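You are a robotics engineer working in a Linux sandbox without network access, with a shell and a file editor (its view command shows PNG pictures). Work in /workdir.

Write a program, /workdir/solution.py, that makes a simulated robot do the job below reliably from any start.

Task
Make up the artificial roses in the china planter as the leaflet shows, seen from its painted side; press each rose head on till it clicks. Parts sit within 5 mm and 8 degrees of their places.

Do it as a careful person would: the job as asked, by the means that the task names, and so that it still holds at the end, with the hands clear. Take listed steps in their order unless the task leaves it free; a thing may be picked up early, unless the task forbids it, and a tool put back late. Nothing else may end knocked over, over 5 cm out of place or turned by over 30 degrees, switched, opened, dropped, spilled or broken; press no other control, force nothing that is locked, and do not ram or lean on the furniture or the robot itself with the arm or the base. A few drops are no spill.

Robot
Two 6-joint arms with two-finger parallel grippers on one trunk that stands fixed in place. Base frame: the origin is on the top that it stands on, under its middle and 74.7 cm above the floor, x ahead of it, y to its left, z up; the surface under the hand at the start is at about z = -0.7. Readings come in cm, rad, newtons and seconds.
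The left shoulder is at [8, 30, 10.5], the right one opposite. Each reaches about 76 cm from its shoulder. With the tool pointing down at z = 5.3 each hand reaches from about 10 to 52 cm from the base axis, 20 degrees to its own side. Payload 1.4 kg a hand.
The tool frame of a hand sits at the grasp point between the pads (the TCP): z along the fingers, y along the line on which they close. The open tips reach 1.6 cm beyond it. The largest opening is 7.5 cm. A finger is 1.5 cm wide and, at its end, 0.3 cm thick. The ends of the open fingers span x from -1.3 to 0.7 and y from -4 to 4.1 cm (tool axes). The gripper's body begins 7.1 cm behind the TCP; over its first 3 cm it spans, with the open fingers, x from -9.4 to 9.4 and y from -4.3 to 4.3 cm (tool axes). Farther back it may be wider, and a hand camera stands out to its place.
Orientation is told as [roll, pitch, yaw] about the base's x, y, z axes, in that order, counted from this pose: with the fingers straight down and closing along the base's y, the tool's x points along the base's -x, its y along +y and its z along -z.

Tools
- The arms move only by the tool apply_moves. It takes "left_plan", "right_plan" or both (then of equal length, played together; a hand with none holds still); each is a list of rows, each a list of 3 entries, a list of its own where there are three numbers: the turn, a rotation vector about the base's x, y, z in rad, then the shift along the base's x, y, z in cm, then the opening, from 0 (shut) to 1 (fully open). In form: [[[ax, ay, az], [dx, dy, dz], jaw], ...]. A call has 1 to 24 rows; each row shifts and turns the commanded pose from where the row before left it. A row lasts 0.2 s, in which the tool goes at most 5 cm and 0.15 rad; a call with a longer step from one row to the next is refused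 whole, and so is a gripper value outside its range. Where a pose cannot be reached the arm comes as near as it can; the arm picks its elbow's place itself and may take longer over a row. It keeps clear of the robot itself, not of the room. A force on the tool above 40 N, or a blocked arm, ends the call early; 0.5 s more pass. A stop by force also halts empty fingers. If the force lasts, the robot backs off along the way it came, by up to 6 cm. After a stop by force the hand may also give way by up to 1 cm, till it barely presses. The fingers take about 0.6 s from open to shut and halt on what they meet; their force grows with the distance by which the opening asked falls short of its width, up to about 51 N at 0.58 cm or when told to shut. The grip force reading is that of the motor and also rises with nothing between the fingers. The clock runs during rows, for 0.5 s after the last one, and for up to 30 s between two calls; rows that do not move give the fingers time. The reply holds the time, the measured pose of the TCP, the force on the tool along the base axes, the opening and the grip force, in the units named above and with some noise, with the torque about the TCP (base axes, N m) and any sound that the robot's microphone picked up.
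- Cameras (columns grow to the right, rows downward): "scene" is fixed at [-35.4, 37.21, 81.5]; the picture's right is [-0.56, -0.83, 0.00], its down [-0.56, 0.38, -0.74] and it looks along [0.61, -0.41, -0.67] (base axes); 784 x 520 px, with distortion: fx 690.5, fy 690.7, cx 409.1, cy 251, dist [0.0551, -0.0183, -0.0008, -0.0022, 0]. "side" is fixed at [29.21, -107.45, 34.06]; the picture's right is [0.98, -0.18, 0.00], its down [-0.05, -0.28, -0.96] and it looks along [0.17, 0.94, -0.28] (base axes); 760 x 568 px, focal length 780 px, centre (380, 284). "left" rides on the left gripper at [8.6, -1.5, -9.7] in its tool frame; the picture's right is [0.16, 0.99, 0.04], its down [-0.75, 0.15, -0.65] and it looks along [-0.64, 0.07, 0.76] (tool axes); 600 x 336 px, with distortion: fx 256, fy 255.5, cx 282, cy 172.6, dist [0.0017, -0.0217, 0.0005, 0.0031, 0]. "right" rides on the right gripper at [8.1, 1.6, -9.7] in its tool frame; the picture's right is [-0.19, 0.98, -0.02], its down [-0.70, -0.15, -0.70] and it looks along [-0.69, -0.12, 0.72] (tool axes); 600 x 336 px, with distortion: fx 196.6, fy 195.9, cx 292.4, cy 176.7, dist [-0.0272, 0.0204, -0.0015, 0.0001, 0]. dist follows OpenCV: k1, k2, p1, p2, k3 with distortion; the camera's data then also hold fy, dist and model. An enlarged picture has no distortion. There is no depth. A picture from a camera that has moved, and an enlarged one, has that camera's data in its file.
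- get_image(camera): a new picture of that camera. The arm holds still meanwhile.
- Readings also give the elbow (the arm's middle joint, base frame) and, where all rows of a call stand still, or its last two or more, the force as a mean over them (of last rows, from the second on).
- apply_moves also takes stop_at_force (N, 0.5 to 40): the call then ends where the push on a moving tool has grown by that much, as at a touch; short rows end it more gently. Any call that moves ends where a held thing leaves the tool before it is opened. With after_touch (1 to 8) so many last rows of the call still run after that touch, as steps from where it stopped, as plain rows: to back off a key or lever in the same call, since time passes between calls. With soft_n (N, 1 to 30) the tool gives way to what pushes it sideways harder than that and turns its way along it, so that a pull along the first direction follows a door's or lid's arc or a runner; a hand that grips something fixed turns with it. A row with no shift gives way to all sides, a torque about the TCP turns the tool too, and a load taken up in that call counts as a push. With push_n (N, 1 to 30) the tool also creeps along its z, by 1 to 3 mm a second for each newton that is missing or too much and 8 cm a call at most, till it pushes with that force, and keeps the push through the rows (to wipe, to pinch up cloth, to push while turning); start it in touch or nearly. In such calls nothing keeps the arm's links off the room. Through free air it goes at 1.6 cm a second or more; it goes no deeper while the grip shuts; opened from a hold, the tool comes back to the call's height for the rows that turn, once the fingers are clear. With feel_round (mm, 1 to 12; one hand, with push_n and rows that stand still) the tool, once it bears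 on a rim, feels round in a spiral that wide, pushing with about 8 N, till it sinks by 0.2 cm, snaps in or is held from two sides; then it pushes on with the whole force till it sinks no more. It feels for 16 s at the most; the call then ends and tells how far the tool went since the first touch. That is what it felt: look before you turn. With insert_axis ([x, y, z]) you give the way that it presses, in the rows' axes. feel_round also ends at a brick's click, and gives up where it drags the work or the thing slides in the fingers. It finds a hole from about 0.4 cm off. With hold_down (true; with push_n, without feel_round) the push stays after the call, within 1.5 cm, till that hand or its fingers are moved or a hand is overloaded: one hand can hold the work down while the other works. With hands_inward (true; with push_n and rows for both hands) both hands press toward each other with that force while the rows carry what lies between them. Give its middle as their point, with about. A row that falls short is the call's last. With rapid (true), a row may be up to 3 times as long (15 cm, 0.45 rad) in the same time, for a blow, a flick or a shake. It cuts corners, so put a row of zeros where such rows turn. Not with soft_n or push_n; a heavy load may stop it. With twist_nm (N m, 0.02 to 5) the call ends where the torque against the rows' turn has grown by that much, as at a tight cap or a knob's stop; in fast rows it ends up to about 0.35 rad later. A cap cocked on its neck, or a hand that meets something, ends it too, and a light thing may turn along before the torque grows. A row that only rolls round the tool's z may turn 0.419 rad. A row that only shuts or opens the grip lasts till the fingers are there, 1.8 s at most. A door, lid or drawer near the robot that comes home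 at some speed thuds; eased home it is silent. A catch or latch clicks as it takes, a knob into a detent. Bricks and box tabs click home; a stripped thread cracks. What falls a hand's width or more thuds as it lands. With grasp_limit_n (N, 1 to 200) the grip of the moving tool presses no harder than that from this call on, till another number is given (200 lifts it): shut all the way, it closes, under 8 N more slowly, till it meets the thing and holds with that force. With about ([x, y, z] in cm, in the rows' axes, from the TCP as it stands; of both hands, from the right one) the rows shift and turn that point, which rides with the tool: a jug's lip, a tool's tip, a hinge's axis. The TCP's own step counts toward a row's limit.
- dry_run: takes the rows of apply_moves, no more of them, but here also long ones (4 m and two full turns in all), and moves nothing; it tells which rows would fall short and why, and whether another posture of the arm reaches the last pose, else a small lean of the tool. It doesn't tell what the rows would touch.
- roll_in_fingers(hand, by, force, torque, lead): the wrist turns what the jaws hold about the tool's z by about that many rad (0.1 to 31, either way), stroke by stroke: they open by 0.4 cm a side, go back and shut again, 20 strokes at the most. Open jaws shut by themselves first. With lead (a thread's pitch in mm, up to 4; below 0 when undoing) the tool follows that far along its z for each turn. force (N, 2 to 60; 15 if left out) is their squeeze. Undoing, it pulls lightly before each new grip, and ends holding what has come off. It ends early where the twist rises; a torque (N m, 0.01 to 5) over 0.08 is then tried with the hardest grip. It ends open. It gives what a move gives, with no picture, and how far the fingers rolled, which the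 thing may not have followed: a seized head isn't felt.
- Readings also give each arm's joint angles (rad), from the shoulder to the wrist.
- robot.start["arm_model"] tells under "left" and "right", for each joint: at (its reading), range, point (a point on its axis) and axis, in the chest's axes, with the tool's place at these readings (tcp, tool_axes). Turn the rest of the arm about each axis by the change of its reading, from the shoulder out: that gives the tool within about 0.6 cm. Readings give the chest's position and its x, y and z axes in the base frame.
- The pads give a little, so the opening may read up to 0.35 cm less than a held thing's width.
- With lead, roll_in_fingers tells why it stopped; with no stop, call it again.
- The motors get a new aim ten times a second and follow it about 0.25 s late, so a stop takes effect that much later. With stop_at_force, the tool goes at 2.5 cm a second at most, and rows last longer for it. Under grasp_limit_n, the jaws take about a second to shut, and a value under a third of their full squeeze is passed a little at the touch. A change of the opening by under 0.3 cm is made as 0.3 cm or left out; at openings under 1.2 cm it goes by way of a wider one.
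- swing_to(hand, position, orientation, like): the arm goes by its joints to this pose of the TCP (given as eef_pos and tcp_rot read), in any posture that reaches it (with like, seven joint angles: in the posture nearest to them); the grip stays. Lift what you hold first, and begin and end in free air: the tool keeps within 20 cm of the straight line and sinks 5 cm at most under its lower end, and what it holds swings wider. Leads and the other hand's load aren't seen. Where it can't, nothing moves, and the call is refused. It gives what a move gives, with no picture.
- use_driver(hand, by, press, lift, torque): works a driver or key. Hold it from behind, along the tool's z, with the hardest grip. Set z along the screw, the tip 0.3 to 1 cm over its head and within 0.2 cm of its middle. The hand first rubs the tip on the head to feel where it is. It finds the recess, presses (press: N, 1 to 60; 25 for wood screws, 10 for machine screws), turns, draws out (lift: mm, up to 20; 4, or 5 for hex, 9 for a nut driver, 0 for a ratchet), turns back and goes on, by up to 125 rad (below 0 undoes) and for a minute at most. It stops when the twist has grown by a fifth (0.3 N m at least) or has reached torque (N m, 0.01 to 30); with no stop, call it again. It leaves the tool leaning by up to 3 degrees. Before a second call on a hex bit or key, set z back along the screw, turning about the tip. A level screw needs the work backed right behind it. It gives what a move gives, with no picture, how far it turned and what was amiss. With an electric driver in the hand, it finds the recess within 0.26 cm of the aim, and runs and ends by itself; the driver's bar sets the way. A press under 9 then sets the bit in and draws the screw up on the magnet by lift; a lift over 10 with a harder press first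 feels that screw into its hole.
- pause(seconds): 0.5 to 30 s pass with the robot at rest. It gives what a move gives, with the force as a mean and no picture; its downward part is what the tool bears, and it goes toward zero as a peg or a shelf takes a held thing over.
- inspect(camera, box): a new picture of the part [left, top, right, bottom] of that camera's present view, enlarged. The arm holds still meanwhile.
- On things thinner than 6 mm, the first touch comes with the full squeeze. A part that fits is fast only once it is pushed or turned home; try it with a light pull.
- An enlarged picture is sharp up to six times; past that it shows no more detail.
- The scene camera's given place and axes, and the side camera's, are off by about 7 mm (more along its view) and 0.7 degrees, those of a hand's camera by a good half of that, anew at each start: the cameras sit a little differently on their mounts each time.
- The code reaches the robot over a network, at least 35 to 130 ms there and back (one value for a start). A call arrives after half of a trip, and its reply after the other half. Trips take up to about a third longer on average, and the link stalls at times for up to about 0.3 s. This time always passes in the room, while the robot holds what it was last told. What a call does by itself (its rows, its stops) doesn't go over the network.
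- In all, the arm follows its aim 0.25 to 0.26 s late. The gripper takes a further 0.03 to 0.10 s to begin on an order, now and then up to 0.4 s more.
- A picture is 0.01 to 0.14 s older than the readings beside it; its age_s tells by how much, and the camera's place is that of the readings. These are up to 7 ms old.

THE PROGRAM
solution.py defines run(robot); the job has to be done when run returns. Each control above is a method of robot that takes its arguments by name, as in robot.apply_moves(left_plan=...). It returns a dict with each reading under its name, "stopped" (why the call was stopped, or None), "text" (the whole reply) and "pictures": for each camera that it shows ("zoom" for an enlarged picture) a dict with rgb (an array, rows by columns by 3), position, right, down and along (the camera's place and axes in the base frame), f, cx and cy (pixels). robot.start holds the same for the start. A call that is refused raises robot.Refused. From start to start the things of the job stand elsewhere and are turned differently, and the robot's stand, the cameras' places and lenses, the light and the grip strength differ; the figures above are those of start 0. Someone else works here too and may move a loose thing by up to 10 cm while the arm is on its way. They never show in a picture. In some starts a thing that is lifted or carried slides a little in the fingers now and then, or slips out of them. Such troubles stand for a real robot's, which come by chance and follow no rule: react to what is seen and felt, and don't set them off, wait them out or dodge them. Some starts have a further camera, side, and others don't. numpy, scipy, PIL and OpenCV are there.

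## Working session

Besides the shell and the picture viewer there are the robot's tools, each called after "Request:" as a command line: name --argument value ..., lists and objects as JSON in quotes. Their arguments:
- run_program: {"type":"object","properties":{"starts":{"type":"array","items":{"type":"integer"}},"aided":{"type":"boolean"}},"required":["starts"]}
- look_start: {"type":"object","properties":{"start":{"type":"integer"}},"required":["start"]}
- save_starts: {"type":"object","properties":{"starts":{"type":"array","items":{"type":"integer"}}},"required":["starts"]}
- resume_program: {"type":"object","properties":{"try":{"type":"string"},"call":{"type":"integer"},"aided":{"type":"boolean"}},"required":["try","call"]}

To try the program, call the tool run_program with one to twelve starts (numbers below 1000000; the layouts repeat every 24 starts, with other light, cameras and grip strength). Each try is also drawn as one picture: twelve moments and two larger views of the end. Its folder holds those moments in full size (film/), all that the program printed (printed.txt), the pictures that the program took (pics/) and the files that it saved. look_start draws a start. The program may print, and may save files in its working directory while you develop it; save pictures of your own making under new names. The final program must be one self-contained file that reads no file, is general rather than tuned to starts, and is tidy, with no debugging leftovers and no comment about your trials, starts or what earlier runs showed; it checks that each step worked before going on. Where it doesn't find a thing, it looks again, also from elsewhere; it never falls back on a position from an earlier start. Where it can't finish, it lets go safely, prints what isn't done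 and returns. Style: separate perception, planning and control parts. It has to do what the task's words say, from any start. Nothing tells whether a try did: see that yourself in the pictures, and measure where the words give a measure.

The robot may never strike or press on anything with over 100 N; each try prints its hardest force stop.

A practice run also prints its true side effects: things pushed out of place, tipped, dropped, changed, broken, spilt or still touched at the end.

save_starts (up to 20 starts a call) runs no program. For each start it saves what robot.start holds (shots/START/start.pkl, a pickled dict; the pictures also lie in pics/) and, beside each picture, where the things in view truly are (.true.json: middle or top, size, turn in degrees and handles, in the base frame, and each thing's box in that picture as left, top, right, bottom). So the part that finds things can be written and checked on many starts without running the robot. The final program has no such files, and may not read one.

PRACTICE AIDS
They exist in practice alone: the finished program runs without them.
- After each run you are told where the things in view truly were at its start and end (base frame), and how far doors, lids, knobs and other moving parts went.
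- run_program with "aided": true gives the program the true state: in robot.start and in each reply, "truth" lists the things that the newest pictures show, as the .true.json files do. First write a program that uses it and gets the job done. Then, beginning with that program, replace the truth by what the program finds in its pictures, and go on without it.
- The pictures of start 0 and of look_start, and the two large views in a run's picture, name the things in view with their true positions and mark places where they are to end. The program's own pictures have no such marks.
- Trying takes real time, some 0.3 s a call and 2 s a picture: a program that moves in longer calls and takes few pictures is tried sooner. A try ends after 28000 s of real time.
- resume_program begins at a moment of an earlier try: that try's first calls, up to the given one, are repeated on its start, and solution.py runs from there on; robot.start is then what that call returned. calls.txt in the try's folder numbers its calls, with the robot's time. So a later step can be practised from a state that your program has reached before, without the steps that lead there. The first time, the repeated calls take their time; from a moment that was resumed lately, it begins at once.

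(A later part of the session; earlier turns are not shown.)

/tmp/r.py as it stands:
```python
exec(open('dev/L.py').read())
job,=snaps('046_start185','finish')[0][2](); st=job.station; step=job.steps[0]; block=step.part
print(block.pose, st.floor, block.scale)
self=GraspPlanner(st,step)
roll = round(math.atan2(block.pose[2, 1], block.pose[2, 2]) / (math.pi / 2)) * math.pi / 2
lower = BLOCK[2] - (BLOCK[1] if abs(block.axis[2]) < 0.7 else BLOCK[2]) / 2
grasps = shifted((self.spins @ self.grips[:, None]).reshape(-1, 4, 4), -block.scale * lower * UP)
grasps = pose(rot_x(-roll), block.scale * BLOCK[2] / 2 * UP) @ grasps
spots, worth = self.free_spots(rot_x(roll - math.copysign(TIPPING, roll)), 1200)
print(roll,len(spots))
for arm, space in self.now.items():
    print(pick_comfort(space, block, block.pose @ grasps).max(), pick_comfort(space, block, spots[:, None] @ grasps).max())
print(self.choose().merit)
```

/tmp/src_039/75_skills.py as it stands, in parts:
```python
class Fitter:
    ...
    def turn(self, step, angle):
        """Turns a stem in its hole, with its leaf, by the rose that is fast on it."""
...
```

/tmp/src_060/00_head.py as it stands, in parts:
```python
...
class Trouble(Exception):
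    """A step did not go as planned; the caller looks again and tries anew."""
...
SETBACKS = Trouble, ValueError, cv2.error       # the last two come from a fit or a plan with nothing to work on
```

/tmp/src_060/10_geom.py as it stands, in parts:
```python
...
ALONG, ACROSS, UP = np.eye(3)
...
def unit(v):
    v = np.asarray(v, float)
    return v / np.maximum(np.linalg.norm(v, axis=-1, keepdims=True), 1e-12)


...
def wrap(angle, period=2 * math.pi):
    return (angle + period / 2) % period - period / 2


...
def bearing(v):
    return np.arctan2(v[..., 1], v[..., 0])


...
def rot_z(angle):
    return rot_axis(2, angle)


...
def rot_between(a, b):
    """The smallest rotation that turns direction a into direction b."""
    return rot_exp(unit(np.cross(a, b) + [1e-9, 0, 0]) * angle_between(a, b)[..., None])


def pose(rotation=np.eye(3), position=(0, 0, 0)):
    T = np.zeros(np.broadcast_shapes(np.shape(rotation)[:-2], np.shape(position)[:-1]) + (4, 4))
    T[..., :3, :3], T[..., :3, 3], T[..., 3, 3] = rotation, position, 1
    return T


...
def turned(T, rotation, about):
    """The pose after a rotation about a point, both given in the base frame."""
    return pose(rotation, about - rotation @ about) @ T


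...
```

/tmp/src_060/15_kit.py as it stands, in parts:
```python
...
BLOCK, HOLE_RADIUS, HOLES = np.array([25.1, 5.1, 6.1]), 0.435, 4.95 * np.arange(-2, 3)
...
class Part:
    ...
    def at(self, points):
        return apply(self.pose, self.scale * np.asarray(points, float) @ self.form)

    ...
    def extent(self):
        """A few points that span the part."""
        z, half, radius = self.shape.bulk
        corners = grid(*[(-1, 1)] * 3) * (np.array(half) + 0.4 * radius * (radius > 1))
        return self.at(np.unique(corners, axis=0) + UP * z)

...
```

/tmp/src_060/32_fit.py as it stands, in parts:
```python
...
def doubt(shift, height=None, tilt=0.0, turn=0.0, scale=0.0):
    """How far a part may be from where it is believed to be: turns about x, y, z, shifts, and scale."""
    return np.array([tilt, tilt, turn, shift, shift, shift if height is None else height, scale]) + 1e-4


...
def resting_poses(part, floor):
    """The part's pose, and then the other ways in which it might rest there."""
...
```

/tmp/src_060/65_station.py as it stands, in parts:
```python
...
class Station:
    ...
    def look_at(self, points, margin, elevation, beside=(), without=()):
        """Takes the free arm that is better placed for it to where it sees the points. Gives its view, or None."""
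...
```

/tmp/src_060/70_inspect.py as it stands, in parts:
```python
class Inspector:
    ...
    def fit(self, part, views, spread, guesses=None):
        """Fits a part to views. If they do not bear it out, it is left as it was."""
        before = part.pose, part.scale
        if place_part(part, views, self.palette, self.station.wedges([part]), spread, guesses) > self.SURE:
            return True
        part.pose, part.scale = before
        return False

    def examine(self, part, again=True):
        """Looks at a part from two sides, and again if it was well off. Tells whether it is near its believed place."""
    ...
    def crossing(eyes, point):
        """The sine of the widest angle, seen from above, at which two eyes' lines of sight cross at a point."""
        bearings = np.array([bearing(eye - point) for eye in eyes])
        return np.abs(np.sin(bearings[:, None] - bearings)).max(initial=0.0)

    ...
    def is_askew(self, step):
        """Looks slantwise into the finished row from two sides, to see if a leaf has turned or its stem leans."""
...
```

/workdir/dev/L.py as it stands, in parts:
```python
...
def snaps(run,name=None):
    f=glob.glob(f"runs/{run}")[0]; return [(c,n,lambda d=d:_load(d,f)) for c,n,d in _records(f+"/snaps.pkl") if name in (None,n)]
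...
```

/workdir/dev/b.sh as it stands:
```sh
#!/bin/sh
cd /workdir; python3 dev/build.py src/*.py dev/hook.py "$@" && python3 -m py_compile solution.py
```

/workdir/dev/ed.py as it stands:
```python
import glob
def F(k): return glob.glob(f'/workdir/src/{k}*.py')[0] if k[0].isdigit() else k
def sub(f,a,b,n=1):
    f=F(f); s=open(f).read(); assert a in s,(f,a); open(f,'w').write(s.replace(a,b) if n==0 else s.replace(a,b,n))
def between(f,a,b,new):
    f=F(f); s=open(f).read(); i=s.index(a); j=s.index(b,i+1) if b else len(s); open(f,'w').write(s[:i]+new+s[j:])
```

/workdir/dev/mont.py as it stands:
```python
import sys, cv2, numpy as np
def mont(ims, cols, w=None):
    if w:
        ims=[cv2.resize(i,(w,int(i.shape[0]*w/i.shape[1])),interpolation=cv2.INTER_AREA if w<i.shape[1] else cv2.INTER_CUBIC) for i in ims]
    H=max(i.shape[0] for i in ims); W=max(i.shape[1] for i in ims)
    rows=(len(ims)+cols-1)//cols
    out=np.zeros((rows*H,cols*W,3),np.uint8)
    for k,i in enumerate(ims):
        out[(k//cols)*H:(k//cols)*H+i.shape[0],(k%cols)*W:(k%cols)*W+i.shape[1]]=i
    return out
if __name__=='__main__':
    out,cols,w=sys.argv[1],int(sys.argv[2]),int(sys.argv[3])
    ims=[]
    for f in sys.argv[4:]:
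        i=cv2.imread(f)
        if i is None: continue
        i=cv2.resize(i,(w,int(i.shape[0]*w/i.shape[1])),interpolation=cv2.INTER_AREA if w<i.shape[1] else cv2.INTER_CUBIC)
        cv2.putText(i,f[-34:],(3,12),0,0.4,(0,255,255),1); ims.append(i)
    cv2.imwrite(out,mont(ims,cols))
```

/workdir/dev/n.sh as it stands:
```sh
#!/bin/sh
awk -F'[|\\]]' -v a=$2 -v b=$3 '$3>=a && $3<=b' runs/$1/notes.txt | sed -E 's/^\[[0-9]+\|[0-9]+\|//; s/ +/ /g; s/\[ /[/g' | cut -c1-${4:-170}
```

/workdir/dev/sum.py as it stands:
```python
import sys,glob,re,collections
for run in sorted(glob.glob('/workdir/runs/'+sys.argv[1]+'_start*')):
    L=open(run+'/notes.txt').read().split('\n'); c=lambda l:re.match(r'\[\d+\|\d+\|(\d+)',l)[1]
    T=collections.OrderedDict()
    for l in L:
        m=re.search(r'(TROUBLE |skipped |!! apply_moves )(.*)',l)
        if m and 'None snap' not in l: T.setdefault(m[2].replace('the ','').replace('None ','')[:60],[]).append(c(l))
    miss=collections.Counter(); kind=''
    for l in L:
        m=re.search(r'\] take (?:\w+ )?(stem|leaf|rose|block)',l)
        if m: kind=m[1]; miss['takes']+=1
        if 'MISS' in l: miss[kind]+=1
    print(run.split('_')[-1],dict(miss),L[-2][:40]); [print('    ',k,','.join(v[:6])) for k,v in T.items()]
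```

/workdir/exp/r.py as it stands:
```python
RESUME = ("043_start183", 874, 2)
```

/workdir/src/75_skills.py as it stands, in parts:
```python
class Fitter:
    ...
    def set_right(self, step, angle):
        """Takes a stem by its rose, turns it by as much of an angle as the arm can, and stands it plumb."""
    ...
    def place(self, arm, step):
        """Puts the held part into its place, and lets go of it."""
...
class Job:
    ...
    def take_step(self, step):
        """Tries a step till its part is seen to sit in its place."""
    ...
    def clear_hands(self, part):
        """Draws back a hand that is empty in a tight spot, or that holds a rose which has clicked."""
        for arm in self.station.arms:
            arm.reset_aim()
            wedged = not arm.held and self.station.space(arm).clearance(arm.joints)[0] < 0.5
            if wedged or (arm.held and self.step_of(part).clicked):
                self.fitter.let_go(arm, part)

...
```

```bash
cd /workdir && cat > dev/twisttest.py <<'E'
exec(open('dev/L.py').read())
import re
def note(*a): pass
runs=sorted(glob.glob('runs/059*')+glob.glob('runs/060*'))[int(sys.argv[1])::2]
for run in runs:
    calls={int(m[1]):float(m[2]) for m in re.finditer(r'\|(\d+)\] askew \w+ stem \S+ twist (\S+)',open(run+'/notes.txt').read())}
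    for c,n,get in snaps(run[5:],'fit'):
        if c not in calls: continue
        I,part,views,spread,*g=get()
        if part.kind!='leaf': continue
        seat=part.pose; out=[]
        for a in (0,-0.2,0.2):
            part.pose=turned(seat,rot_z(a),seat[:3,3])
            I.fit(part,views,spread,resting_poses(part,I.station.floor))
            out.append(wrap(bearing(part.pose[:3,0])-bearing(seat[:3,0]),math.pi))
        E=[(np.arcsin(unit(v.eye-part.middle)[2]),wrap(bearing(v.eye-part.middle)-bearing(seat[:3,0]),math.pi)) for v in views]
        print(run[-3:],c,np.array(out),round(np.ptp(out),2),np.array(E).ravel(),flush=True)
E
(python3 dev/twisttest.py 0 > /tmp/a0 & python3 dev/twisttest.py 1 > /tmp/a1; wait); cat /tmp/a0 /tmp/a1 | tr -d '[]' | sort -k6 -n -r | tr -s ' ' | awk 'NR<=14{print} {n++; if($6<=0.02)g++} END{print n,g}'
```

```text
247 870 0.03 -0.16 0.03 0.19 0.18 0.86 0.1 -0.41
246 1003 0.01 0.01 0.16 0.15 0.2 -0.73 0.04 0.55
242 991 0.03 -0.1 0.03 0.13 0.17 0.82 0.04 -0.46
252 949 -0.08 -0.17 -0.08 0.09 0.04 0.35 0.01 -0.15
254 799 -0. -0.05 -0. 0.05 0.08 0.67 0.12 -0.7 
256 938 -0.03 -0.07 -0.03 0.04 0.11 0.74 0.04 -0.13
234 828 -0.02 -0.06 -0.06 0.04 0.01 0.69 -0.02 -0.53
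250 1045 -0.03 -0.04 -0.01 0.03 0.06 -0.72 0.01 0.41
246 961 -0.02 -0.02 -0.01 0.02 0.05 -0.65 0.16 0.46
234 820 -0.01 -0.02 -0. 0.02 0.1 0.81 0.07 -0.35
255 825 0.02 0.02 0.02 0.01 -0.01 -0.8 0.1 0.25
253 1015 -0.01 -0.02 -0.01 0.01 0.02 0.7 0.11 -0.43
252 941 -0.03 -0.03 -0.02 0.01 0.21 0.7 0.12 -0.41
244 939 -0.02 -0.03 -0.03 0.01 0.12 0.81 0.14 -0.53
108 100
```

```bash
cd /workdir && sed -n 70,100p dev/hook.py; cat exp/flip.py; ls exp; cat dev/build.py
```

```text
RESUME = None
KIT = ("planter", "block", *STEM_ROW, "leaf", *[c + " rose" for c in ROSE_COLOURS])
_run = run
def run(robot):
    for c, n in ((Inspector, "fit"), (Inspector, "fit_joint"), (Job, "take_step"), (Job, "fetch"), (Survey, "find_kit"), (Survey, "find"), (Fitter, "carry"), (Job, "finish")): _snap(c, n)
    robot = Spy(robot)
    try:
        if RESUME:
            folder = "/workdir/runs/" + RESUME[0]
            job = _load([r for r in _records(folder + "/snaps.pkl") if r[0] == RESUME[1] and r[1] in ("take_step", "finish", "fetch")][0][2], folder, robot)[0]
            job.steps = job.steps[:RESUME[2]]
            try: job.assemble(); job.review()
            except Trouble as t: print("gave up", t)
            job.finish()
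        else: _run(robot)
    except Exception:
        note(traceback.format_exc()); print(traceback.format_exc()[-700:])
    note("END", resource.getrusage(resource.RUSAGE_SELF).ru_maxrss // 1024, "MB")
def run(robot):
    robot = Spy(robot); folder = "/workdir/runs/056_start221"
    I = _load([r for r in _records(folder + "/snaps.pkl") if r[0] == 373 and r[1] == "fit_joint"][0][2], folder, robot)[0]
    st = I.station; arm = st.arms[0]
    for a in st.arms: a.take_reading(st.link.call("pause", seconds=0.5))
    print(arm.read)
    q, side = np.array([-0.88, 1.09, 0.05, 1.29, 0.676, 1.225]), 1; T = arm.motors.forward(q)
    try:
        st.link.call("swing_to", hand="left", position=T[:3, 3].tolist(), orientation=Rotation.from_matrix(T[:3, :3] @ TOOL_DOWN.T).as_euler("xyz").tolist(),
                           like=np.r_[-side * q[0], q[1], 0, q[2:4], math.pi / 2 - side * q[4], -side * q[5]].tolist())
        arm.aim = T
    except Trouble as t: print(t)
    print(arm.read)
    for k in range(3):
        if arm.read[2] > 0.2:
            d = unit(wrist_centre(arm.aim) - arm.motors.foot)
            r = robot.apply_moves(left_plan=[[[0, 0, 0], (0.5 * d).tolist(), 0]] * 2 + [[[0, 0, 0], (-0.3 * d).tolist(), 0]] * 2); arm.take_reading(r); print(arm.read)
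    st.park(arm); print(arm.read, arm.adrift, arm.lead())
base1.py
base2.py
blk.py
e1.py
e10.py
e11.py
e12.py
e2.py
e3.py
e4.py
e5.py
e6.py
e7.py
e8.py
e9.py
flip.py
lg.py
r.py
roll.py
s1.py
s2.py
s3.py
sw.py
turn.py
import sys
open('/workdir/solution.py','w').write(''.join(open(f).read() for f in sys.argv[1:]))
```

```bash
cd /workdir && python3 - <<'E'
exec(open('dev/ed.py').read())
between('70','    def is_askew(self','', '''    def look_into_row(self, planter, part, points, elevations):
        """Two views of a part's points in the finished row, slantwise from different sides."""
        views, beside = [], [planter.at(99 * ALONG), planter.at(99 * ACROSS)]
        for elevation in elevations:
            view = self.station.look_at(points, 1.5, elevation, beside, [part]) if len(views) < 2 else None
            if view:
                views, beside[1] = views + [view], view.eye
        return views

    def leans(self, step):
        """Looks from low down whether the stem under a rose leans."""
        station, stem = self.station, step.base
        points = np.linspace(stem.at((BLOCK[2] + 0.5) * UP), stem.top - 1.5 * UP, 8)
        views = self.look_into_row(step.planter, stem, points, ((0.05, 0.45), (0.05, 0.45), (0.0, 0.8)))
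        stem.pose = turned(stem.pose, rot_between(stem.axis, station.plumb), step.pivot)
        self.fit(stem, views, doubt(0.25, 0.0, 0.022))
        note("lean", stem.name, step.along, np.round(1000 * (stem.axis - station.plumb)[:2]), self.crossing([v.eye for v in views], stem.top))
        return station.leans(stem)

    def twist(self, step):
        """Looks from higher up how far a leaf has turned from its place."""
        leaf = step.part
        views = self.look_into_row(step.planter, leaf, leaf.extent(), ((0.5, 0.95), (0.3, 0.8), (0.0, 1.2)))
        leaf.pose = step.seat
        if not self.fit(leaf, views, doubt(0.1, 0.25, 0.04, 0.15), resting_poses(leaf, self.station.floor)):
            self.examine(leaf)
        note("askew", step.base.name, step.along, "twist", step.twist)
        return step.twist
''')
between('75','    def review(self):','    def take_step(self', '''    def find_askew(self):
        """The steps of those roses whose stem leans or whose leaf has turned, each with that turn."""
        leaves = {step.base: step for step in self.steps if step.part.kind == "leaf"}
        for step in self.steps:
            if step.part.kind == "rose":
                leans = self.inspector.leans(step)
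                twist = self.inspector.twist(leaves[step.base]) if step.base in leaves else 0.0
                if leans or abs(twist) > 0.09:
                    yield step, twist

    def review(self):
        """Looks at the stems once more, since pressing a rose on may turn or tilt them, and sets them right."""
        for rounds_left in range(self.REVIEWS, -1, -1):
            askew = list(self.find_askew())
            if not askew:
                return
            for step, twist in askew:
                if not rounds_left:
                    raise Trouble(f"the stem of the {step.part.name} stays a little askew")
                try:
                    self.fitter.set_right(step, -twist)
                except SETBACKS as raised:
                    note("TROUBLE", raised)
                    self.clear_hands(step.part)

''')
E
python3 - <<'E'
import os; os.chdir('/workdir')
exec(open('dev/L.py').read())
for r in ('060_start252','060_start246'): print([(c,n) for c,n,g in snaps(r) if n=='finish'])
E
echo 'RESUME=("060_start252",949,14)' > exp/r.py; dev/b.sh exp/r.py; tail -5 runs/060_start252/calls.txt | cut -c1-100
```

```text
[(949, 'finish')]
[(1003, 'finish')]
948 1421.6 s apply_moves
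949 1421.7 s inspect
950 1427.6 s apply_moves
951 1431.4 s apply_moves
952 1432.8 s apply_moves
```

Request:
resume_program --try "060_start252" --call 949

```text
start 252: the program ran to its end; ended at 1583 s after 86 calls; force stops 0; side effects: none; picture: runs/061_start252/film.png
truly, at the start (base frame, cm): china planter middle [49.4, 2.5, 2.4], turned 113.0 degrees; stem block middle [27.9, 0.6, 2.6], turned -77.0 degrees; short flower stem middle [38.3, 34.0, 5.9], turned -81.0 degrees; medium flower stem middle [40.2, 21.6, 7.6], turned -81.0 degrees; leaf pair middle [51.8, 38.1, 0.4], turned 45.0 degrees; long flower stem middle [37.3, 38.0, 9.3], turned -81.0 degrees; leaf pair middle [36.4, 11.9, 0.4], turned -16.0 degrees; medium flower stem middle [38.9, 29.8, 7.6], turned -81.0 degrees; leaf pair middle [18.3, 7.0, 0.4], turned -14.0 degrees; short flower stem middle [39.6, 25.7, 5.9], turned -81.0 degrees; yellow rose head middle [37.9, -21.9, 2.2], turned -40.0 degrees; blue rose head middle [35.4, -52.6, 1.2], turned -35.0 degrees; red rose head middle [14.0, -5.8, 1.2], turned 127.0 degrees; white rose head middle [37.0, -9.9, 1.2], turned -67.0 degrees; pink rose head middle [24.4, -31.3, 1.2], turned -123.0 degrees; rose planter leaflet middle [65.8, 10.9, 12.0], turned -80.0 degrees
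truly, at the end (base frame, cm): china planter middle [49.4, 2.5, 2.4], turned 113.0 degrees; stem block middle [49.5, 2.5, 3.5], turned -67.0 degrees; short flower stem middle [45.7, 11.6, 6.3], turned -141.0 degrees; medium flower stem middle [51.3, -2.1, 8.0], turned -63.0 degrees; leaf pair middle [49.4, 2.5, 14.3], turned 112.0 degrees; long flower stem middle [49.4, 2.5, 9.7], turned -122.0 degrees; leaf pair middle [51.3, -2.1, 10.9], turned -68.0 degrees; medium flower stem middle [47.5, 7.1, 8.0], turned -142.0 degrees; leaf pair middle [47.5, 7.1, 10.9], turned 112.0 degrees; short flower stem middle [53.3, -6.6, 6.3], turned -97.0 degrees; yellow rose head middle [53.3, -6.6, 12.9], turned -33.0 degrees; blue rose head middle [51.3, -2.1, 16.3], turned 50.0 degrees; red rose head middle [49.4, 2.5, 19.7], turned -157.0 degrees; white rose head middle [47.5, 7.1, 16.3], turned -72.0 degrees; pink rose head middle [45.7, 11.6, 12.9], turned -23.0 degrees
```

```bash
cd /workdir && dev/n.sh 061_start252 0 100 130; sed -i 's/runs=sorted(.*/runs=sorted(glob.glob("runs\/"+sys.argv[2]+"*"))[int(sys.argv[1])::2]/' dev/twisttest.py; python3 dev/twisttest.py 0 061;  echo 'RESUME=("060_start245",286,14)' > exp/r.py; dev/b.sh exp/r.py
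```

```text
5] place short stem 1.37 [0.88 0.88] 0.84 [52.9 -6.61 0.99] [-0. -0.01 1. ]
5] lean short stem -9.9 [0. 4.] 0.95
9] place short stem 1.5 [0.88 0.88] 0.85 [45.33 11.64 0.87] [-0. -0.01 1. ]
9] lean short stem 9.9 [2. 1.] 0.89
13] place medium stem 1.46 [0.88 0.83] 0.92 [51.15 -1.96 1.04] [-0. -0.01 1. ]
13] lean medium stem -4.95 [1. 0.] 0.84
17] place leaf 1.33 [0.78 0.79] 0.97 [50.85 -2.04 10.29] [0. -0.01 1. ]
17] askew medium stem -4.95 twist -0.01
21] place medium stem 1.46 [0.85 0.91] 0.97 [47.14 7.1 0.83] [-0. -0.01 1. ]
21] lean medium stem 4.95 [2. -0.] 0.94
25] place leaf 1.53 [0.84 0.86] 0.95 [47.19 7.05 10.32] [0. -0.01 1. ]
25] askew medium stem 4.95 twist -0.0
29] place long stem 1.63 [0.87 0.91] 0.92 [49.19 2.62 0.75] [-0. -0.01 1. ]
29] lean long stem 0.0 [4. -0.] 0.9
33] place leaf 1.44 [0.83 0.83] 0.87 [49.13 2.51 13.63] [0. -0.01 1. ]
33] askew long stem 0.0 twist -0.19
33] take red rose -0.32 left tilt 1.0 [0.41 0.11 2.42] [49.18 2.45 18.13] None
44] grip [-0.01 0.08 -0.03] 4.64 [-2.2 0.6 0.2] 16.2
47] back [-0.19 -0.04 -0. ]
49] straight [0.08 0.01 0.04] 0.98 [-0.3 1.4 0.5]
56] place short stem 1.55 [0.83 0.8 ] 0.89 [53.17 -6.42 0.98] [0. -0.01 1. ]
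56] lean short stem -9.9 [7. 3.] 0.92
60] place short stem 1.56 [0.9 0.88] 0.85 [45.36 11.65 0.87] [-0. -0.01 1. ]
60] lean short stem 9.9 [0. 3.] 0.93
64] place medium stem 1.5 [0.87 0.93] 0.98 [51.03 -2.04 1.04] [-0. -0.01 1. ]
64] lean medium stem -4.95 [2. -1.] 0.95
68] place leaf 1.36 [0.59 0.79] 0.95 [50.96 -2.18 10.26] [0.01 -0.02 1. ]
68] askew medium stem -4.95 twist -0.01
72] place medium stem 1.51 [0.85 0.85] 0.93 [46.98 6.96 0.83] [0. -0.01 1. ]
72] lean medium stem 4.95 [8. -2.] 0.93
76] place leaf 1.29 [0.58 0.82] 0.81 [47.15 7.06 10.36] [0.01 -0.03 1. ]
76] askew medium stem 4.95 twist -0.01
80] place long stem 1.71 [0.88 0.86] 0.95 [49.21 2.5 0.75] [-0.01 -0.01 1. ]
80] lean long stem 0.0 [-3. -1.] 0.9
84] place leaf 1.45 [0.82 0.83] 0.9 [49.05 2.48 13.63] [0. -0.01 1. ]
84] askew long stem 0.0 twist 0.0
86] END 163 MB
252 17 [-0.01 -0.01 -0.01] 0.0 [ 0.61 -0.74  0.35  0.46]
252 25 [-0. -0. -0.] 0.0 [ 0.78 -1.21  0.34  0.45]
252 33 [-0.19 -0.19 -0.19] 0.0 [ 0.59 -0.61  0.33  0.39]
252 68 [-0.01 -0.01 -0.01] 0.0 [ 0.6  -0.74  0.36  0.45]
252 76 [-0.01 -0.01 -0.01] 0.0 [ 0.73 -1.28  0.29 -0.35]
252 84 [0. 0. 0.] 0.0 [ 0.52 -0.63  0.42  0.28]
```

Request:
resume_program --try "060_start245" --call 286

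```text
start 245: the program ran to its end; ended at 1868 s after 900 calls; force stops 0; side effects: none; picture: runs/062_start245/film.png
truly, at the start (base frame, cm): china planter middle [37.8, -24.8, 2.0], turned -93.0 degrees; stem block middle [17.5, -21.3, 2.2], turned -86.0 degrees; short flower stem middle [41.7, 12.5, 5.5], turned -90.0 degrees; medium flower stem middle [41.8, 0.4, 7.1], turned -90.0 degrees; leaf pair middle [35.0, 7.4, 0.1], turned 166.0 degrees; long flower stem middle [41.4, 16.6, 8.8], turned -90.0 degrees; leaf pair middle [25.3, -6.2, 0.1], turned -101.0 degrees; medium flower stem middle [41.7, 8.3, 7.1], turned -90.0 degrees; leaf pair middle [18.5, 3.2, 0.1], turned 104.0 degrees; short flower stem middle [41.8, 4.4, 5.5], turned -90.0 degrees; yellow rose head middle [9.7, -52.1, 0.9], turned -131.0 degrees; white rose head middle [55.7, -62.5, 0.9], turned 150.0 degrees; blue rose head middle [51.6, -52.2, 0.9], turned 117.0 degrees; red rose head middle [29.5, -67.0, 0.9], turned -169.0 degrees; pink rose head middle [47.0, -30.3, 0.9], turned 33.0 degrees; rose planter leaflet middle [63.3, -20.7, 13.5], turned -92.0 degrees
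truly, at the end (base frame, cm): china planter middle [37.8, -24.8, 2.0], turned -93.0 degrees; stem block middle [37.7, -24.7, 3.2], turned -93.0 degrees; short flower stem middle [38.3, -15.2, 5.9], turned -124.0 degrees; medium flower stem middle [37.9, -19.9, 7.5], turned -141.0 degrees; leaf pair middle [37.9, -20.0, 10.3], turned 86.0 degrees; long flower stem middle [37.6, -24.8, 9.1], turned -137.0 degrees; leaf pair middle [37.4, -29.6, 10.3], turned -94.0 degrees; medium flower stem middle [37.5, -29.6, 7.5], turned -138.0 degrees; leaf pair middle [37.6, -24.9, 13.6], turned 88.0 degrees; short flower stem middle [37.2, -34.4, 5.9], turned -121.0 degrees; yellow rose head middle [38.3, -15.2, 12.3], turned 28.0 degrees; white rose head middle [37.9, -19.9, 15.6], turned -125.0 degrees; blue rose head middle [37.6, -24.9, 18.8], turned 156.0 degrees; red rose head middle [37.5, -29.6, 15.6], turned -68.0 degrees; pink rose head middle [37.2, -34.4, 12.3], turned -8.0 degrees
```

```bash
cd /workdir && python3 dev/sum.py 062; dev/n.sh 060_start248 236 262 140; echo; dev/n.sh 060_start248 596 625 140; echo; dev/n.sh 060_start248 695 725 140 | grep -v "sink\|enter"; echo; dev/n.sh 060_start253 566 584 150 | tail -12
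```

```text
start245 {'takes': 18, 'stem': 4, 'leaf': 1, 'rose': 6} [1316|71|900] END 203 MB
     pink rose did not click 522
239] place leaf 1.81 [0.92] 0.95 [69.04 33. -1.04] [0.01 0.02 1. ]
239] confirm [0.25 -0.13 0.3 ]
249] grip [0.32 -0.02 0.52] 2.5 [-4.2 1.8 2.1] 0.0
249] TROUBLE the fingers did not get to the leaf
259] place leaf 1.65 [0.94 0.91] 0.85 [69.77 32.62 -1.26] [0.01 0.02 1. ]
259] take long stem -1.22 left tilt 0.62 [-0.06 0.22 11.17] [57.11 36.18 -0.79] None
262] place long stem 1.81 [0.88] 0.71 [56.71 36.26 -0.74] [-0.03 0.03 1. ]
262] confirm [0.3 -0.03 -0.29]

598] place leaf 1.73 [0.84 0.96] 0.84 [25.81 26.08 -0.58] [0.31 0.84 0.45]
598] take leaf -3.05 left tilt 0.7 [-0.07 -0.58 2.28] [25.81 26.08 -0.58] [26.07 26.55 -0.92]
602] place leaf 1.7 [0.92] 0.85 [25.81 25.99 -0.6 ] [0.31 0.84 0.45]
602] confirm [0.06 -0.03 0.06]
608] grip [0.05 -0.04 -0.16] 0.0 [-0.4 -0.8 1.1] 33.2
608] TROUBLE the fingers missed the leaf
617] place leaf 1.79 [0.94 0.98] 0.93 [25.67 25.59 -1.05] [0. 0.02 1. ]
617] take leaf -0.98 left tilt 0.5 [-0.4 0.17 1.96] [25.67 25.59 -1.05] None
620] place leaf 1.85 [0.95] 0.95 [25.64 25.59 -1.16] [0. 0.02 1. ]
620] confirm [0.07 -0.03 0.09]

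697] yellow rose [0.49, 0.02, 0.02] [0.81]
697] yellow rose [0.57, 0.03, 0.0] [0.97]
697] yellow rose [0.58, 0.0, 0.0] [0.79]
701] place yellow rose 1.17 0.94 [20.68 -13.88 0.88] [-0.2 -0.68 0.7 ]
701] take yellow rose -3.72 right tilt 0.53 [-0.13 0.22 2.44] [20.68 -13.88 0.88] None
705] place yellow rose 1.12 0.91 [20.75 -13.89 0.81] [-0.21 -0.68 0.7 ]
705] confirm [-0.03 0.02 0.08]
708] grip [-0.35 -0.21 0.5 ] 5.95 [-8.9 -11.4 20.5] 0.1
708] TROUBLE the fingers did not get to the yellow rose
718] place yellow rose 1.1 0.89 [20.69 -13.82 0.98] [-0.22 -0.67 0.71]
722] place planter 1.62 [0.91 0.64] 0.42 [28.93 5.32 -0.63] [-0. 0. 1.]

573] joint 0 [0.89 0.88 0.85 0.8 ] [0.66, 0.55] rel [0.05 -0.04 0.2 ] tilt [-0.01 0. ] [-0.01 -0.01] twist 0.01 slip [-0.04 -0.01 0.07] cross 1.0
577] enter [-0.01 -0.01] -0.16
578] enter [-0.02 -0.07] 0.85
582] sink 2.02 1.44 0.18 [-1.3 -2.8 -1.5]
582] TROUBLE the leaf stuck on the medium stem
```

```bash
cd /workdir && python3 dev/clean.py && dev/b.sh && cp -r src /tmp/src_063 && rm -rf runs/04[0-9]_*/pics runs/05[0-5]_*/pics; du -sh runs
```

```text
unused: []
undefined: []
locals plan_survey {'row'}
3087 lines; over 120: 0 max 120
12G	runs
```

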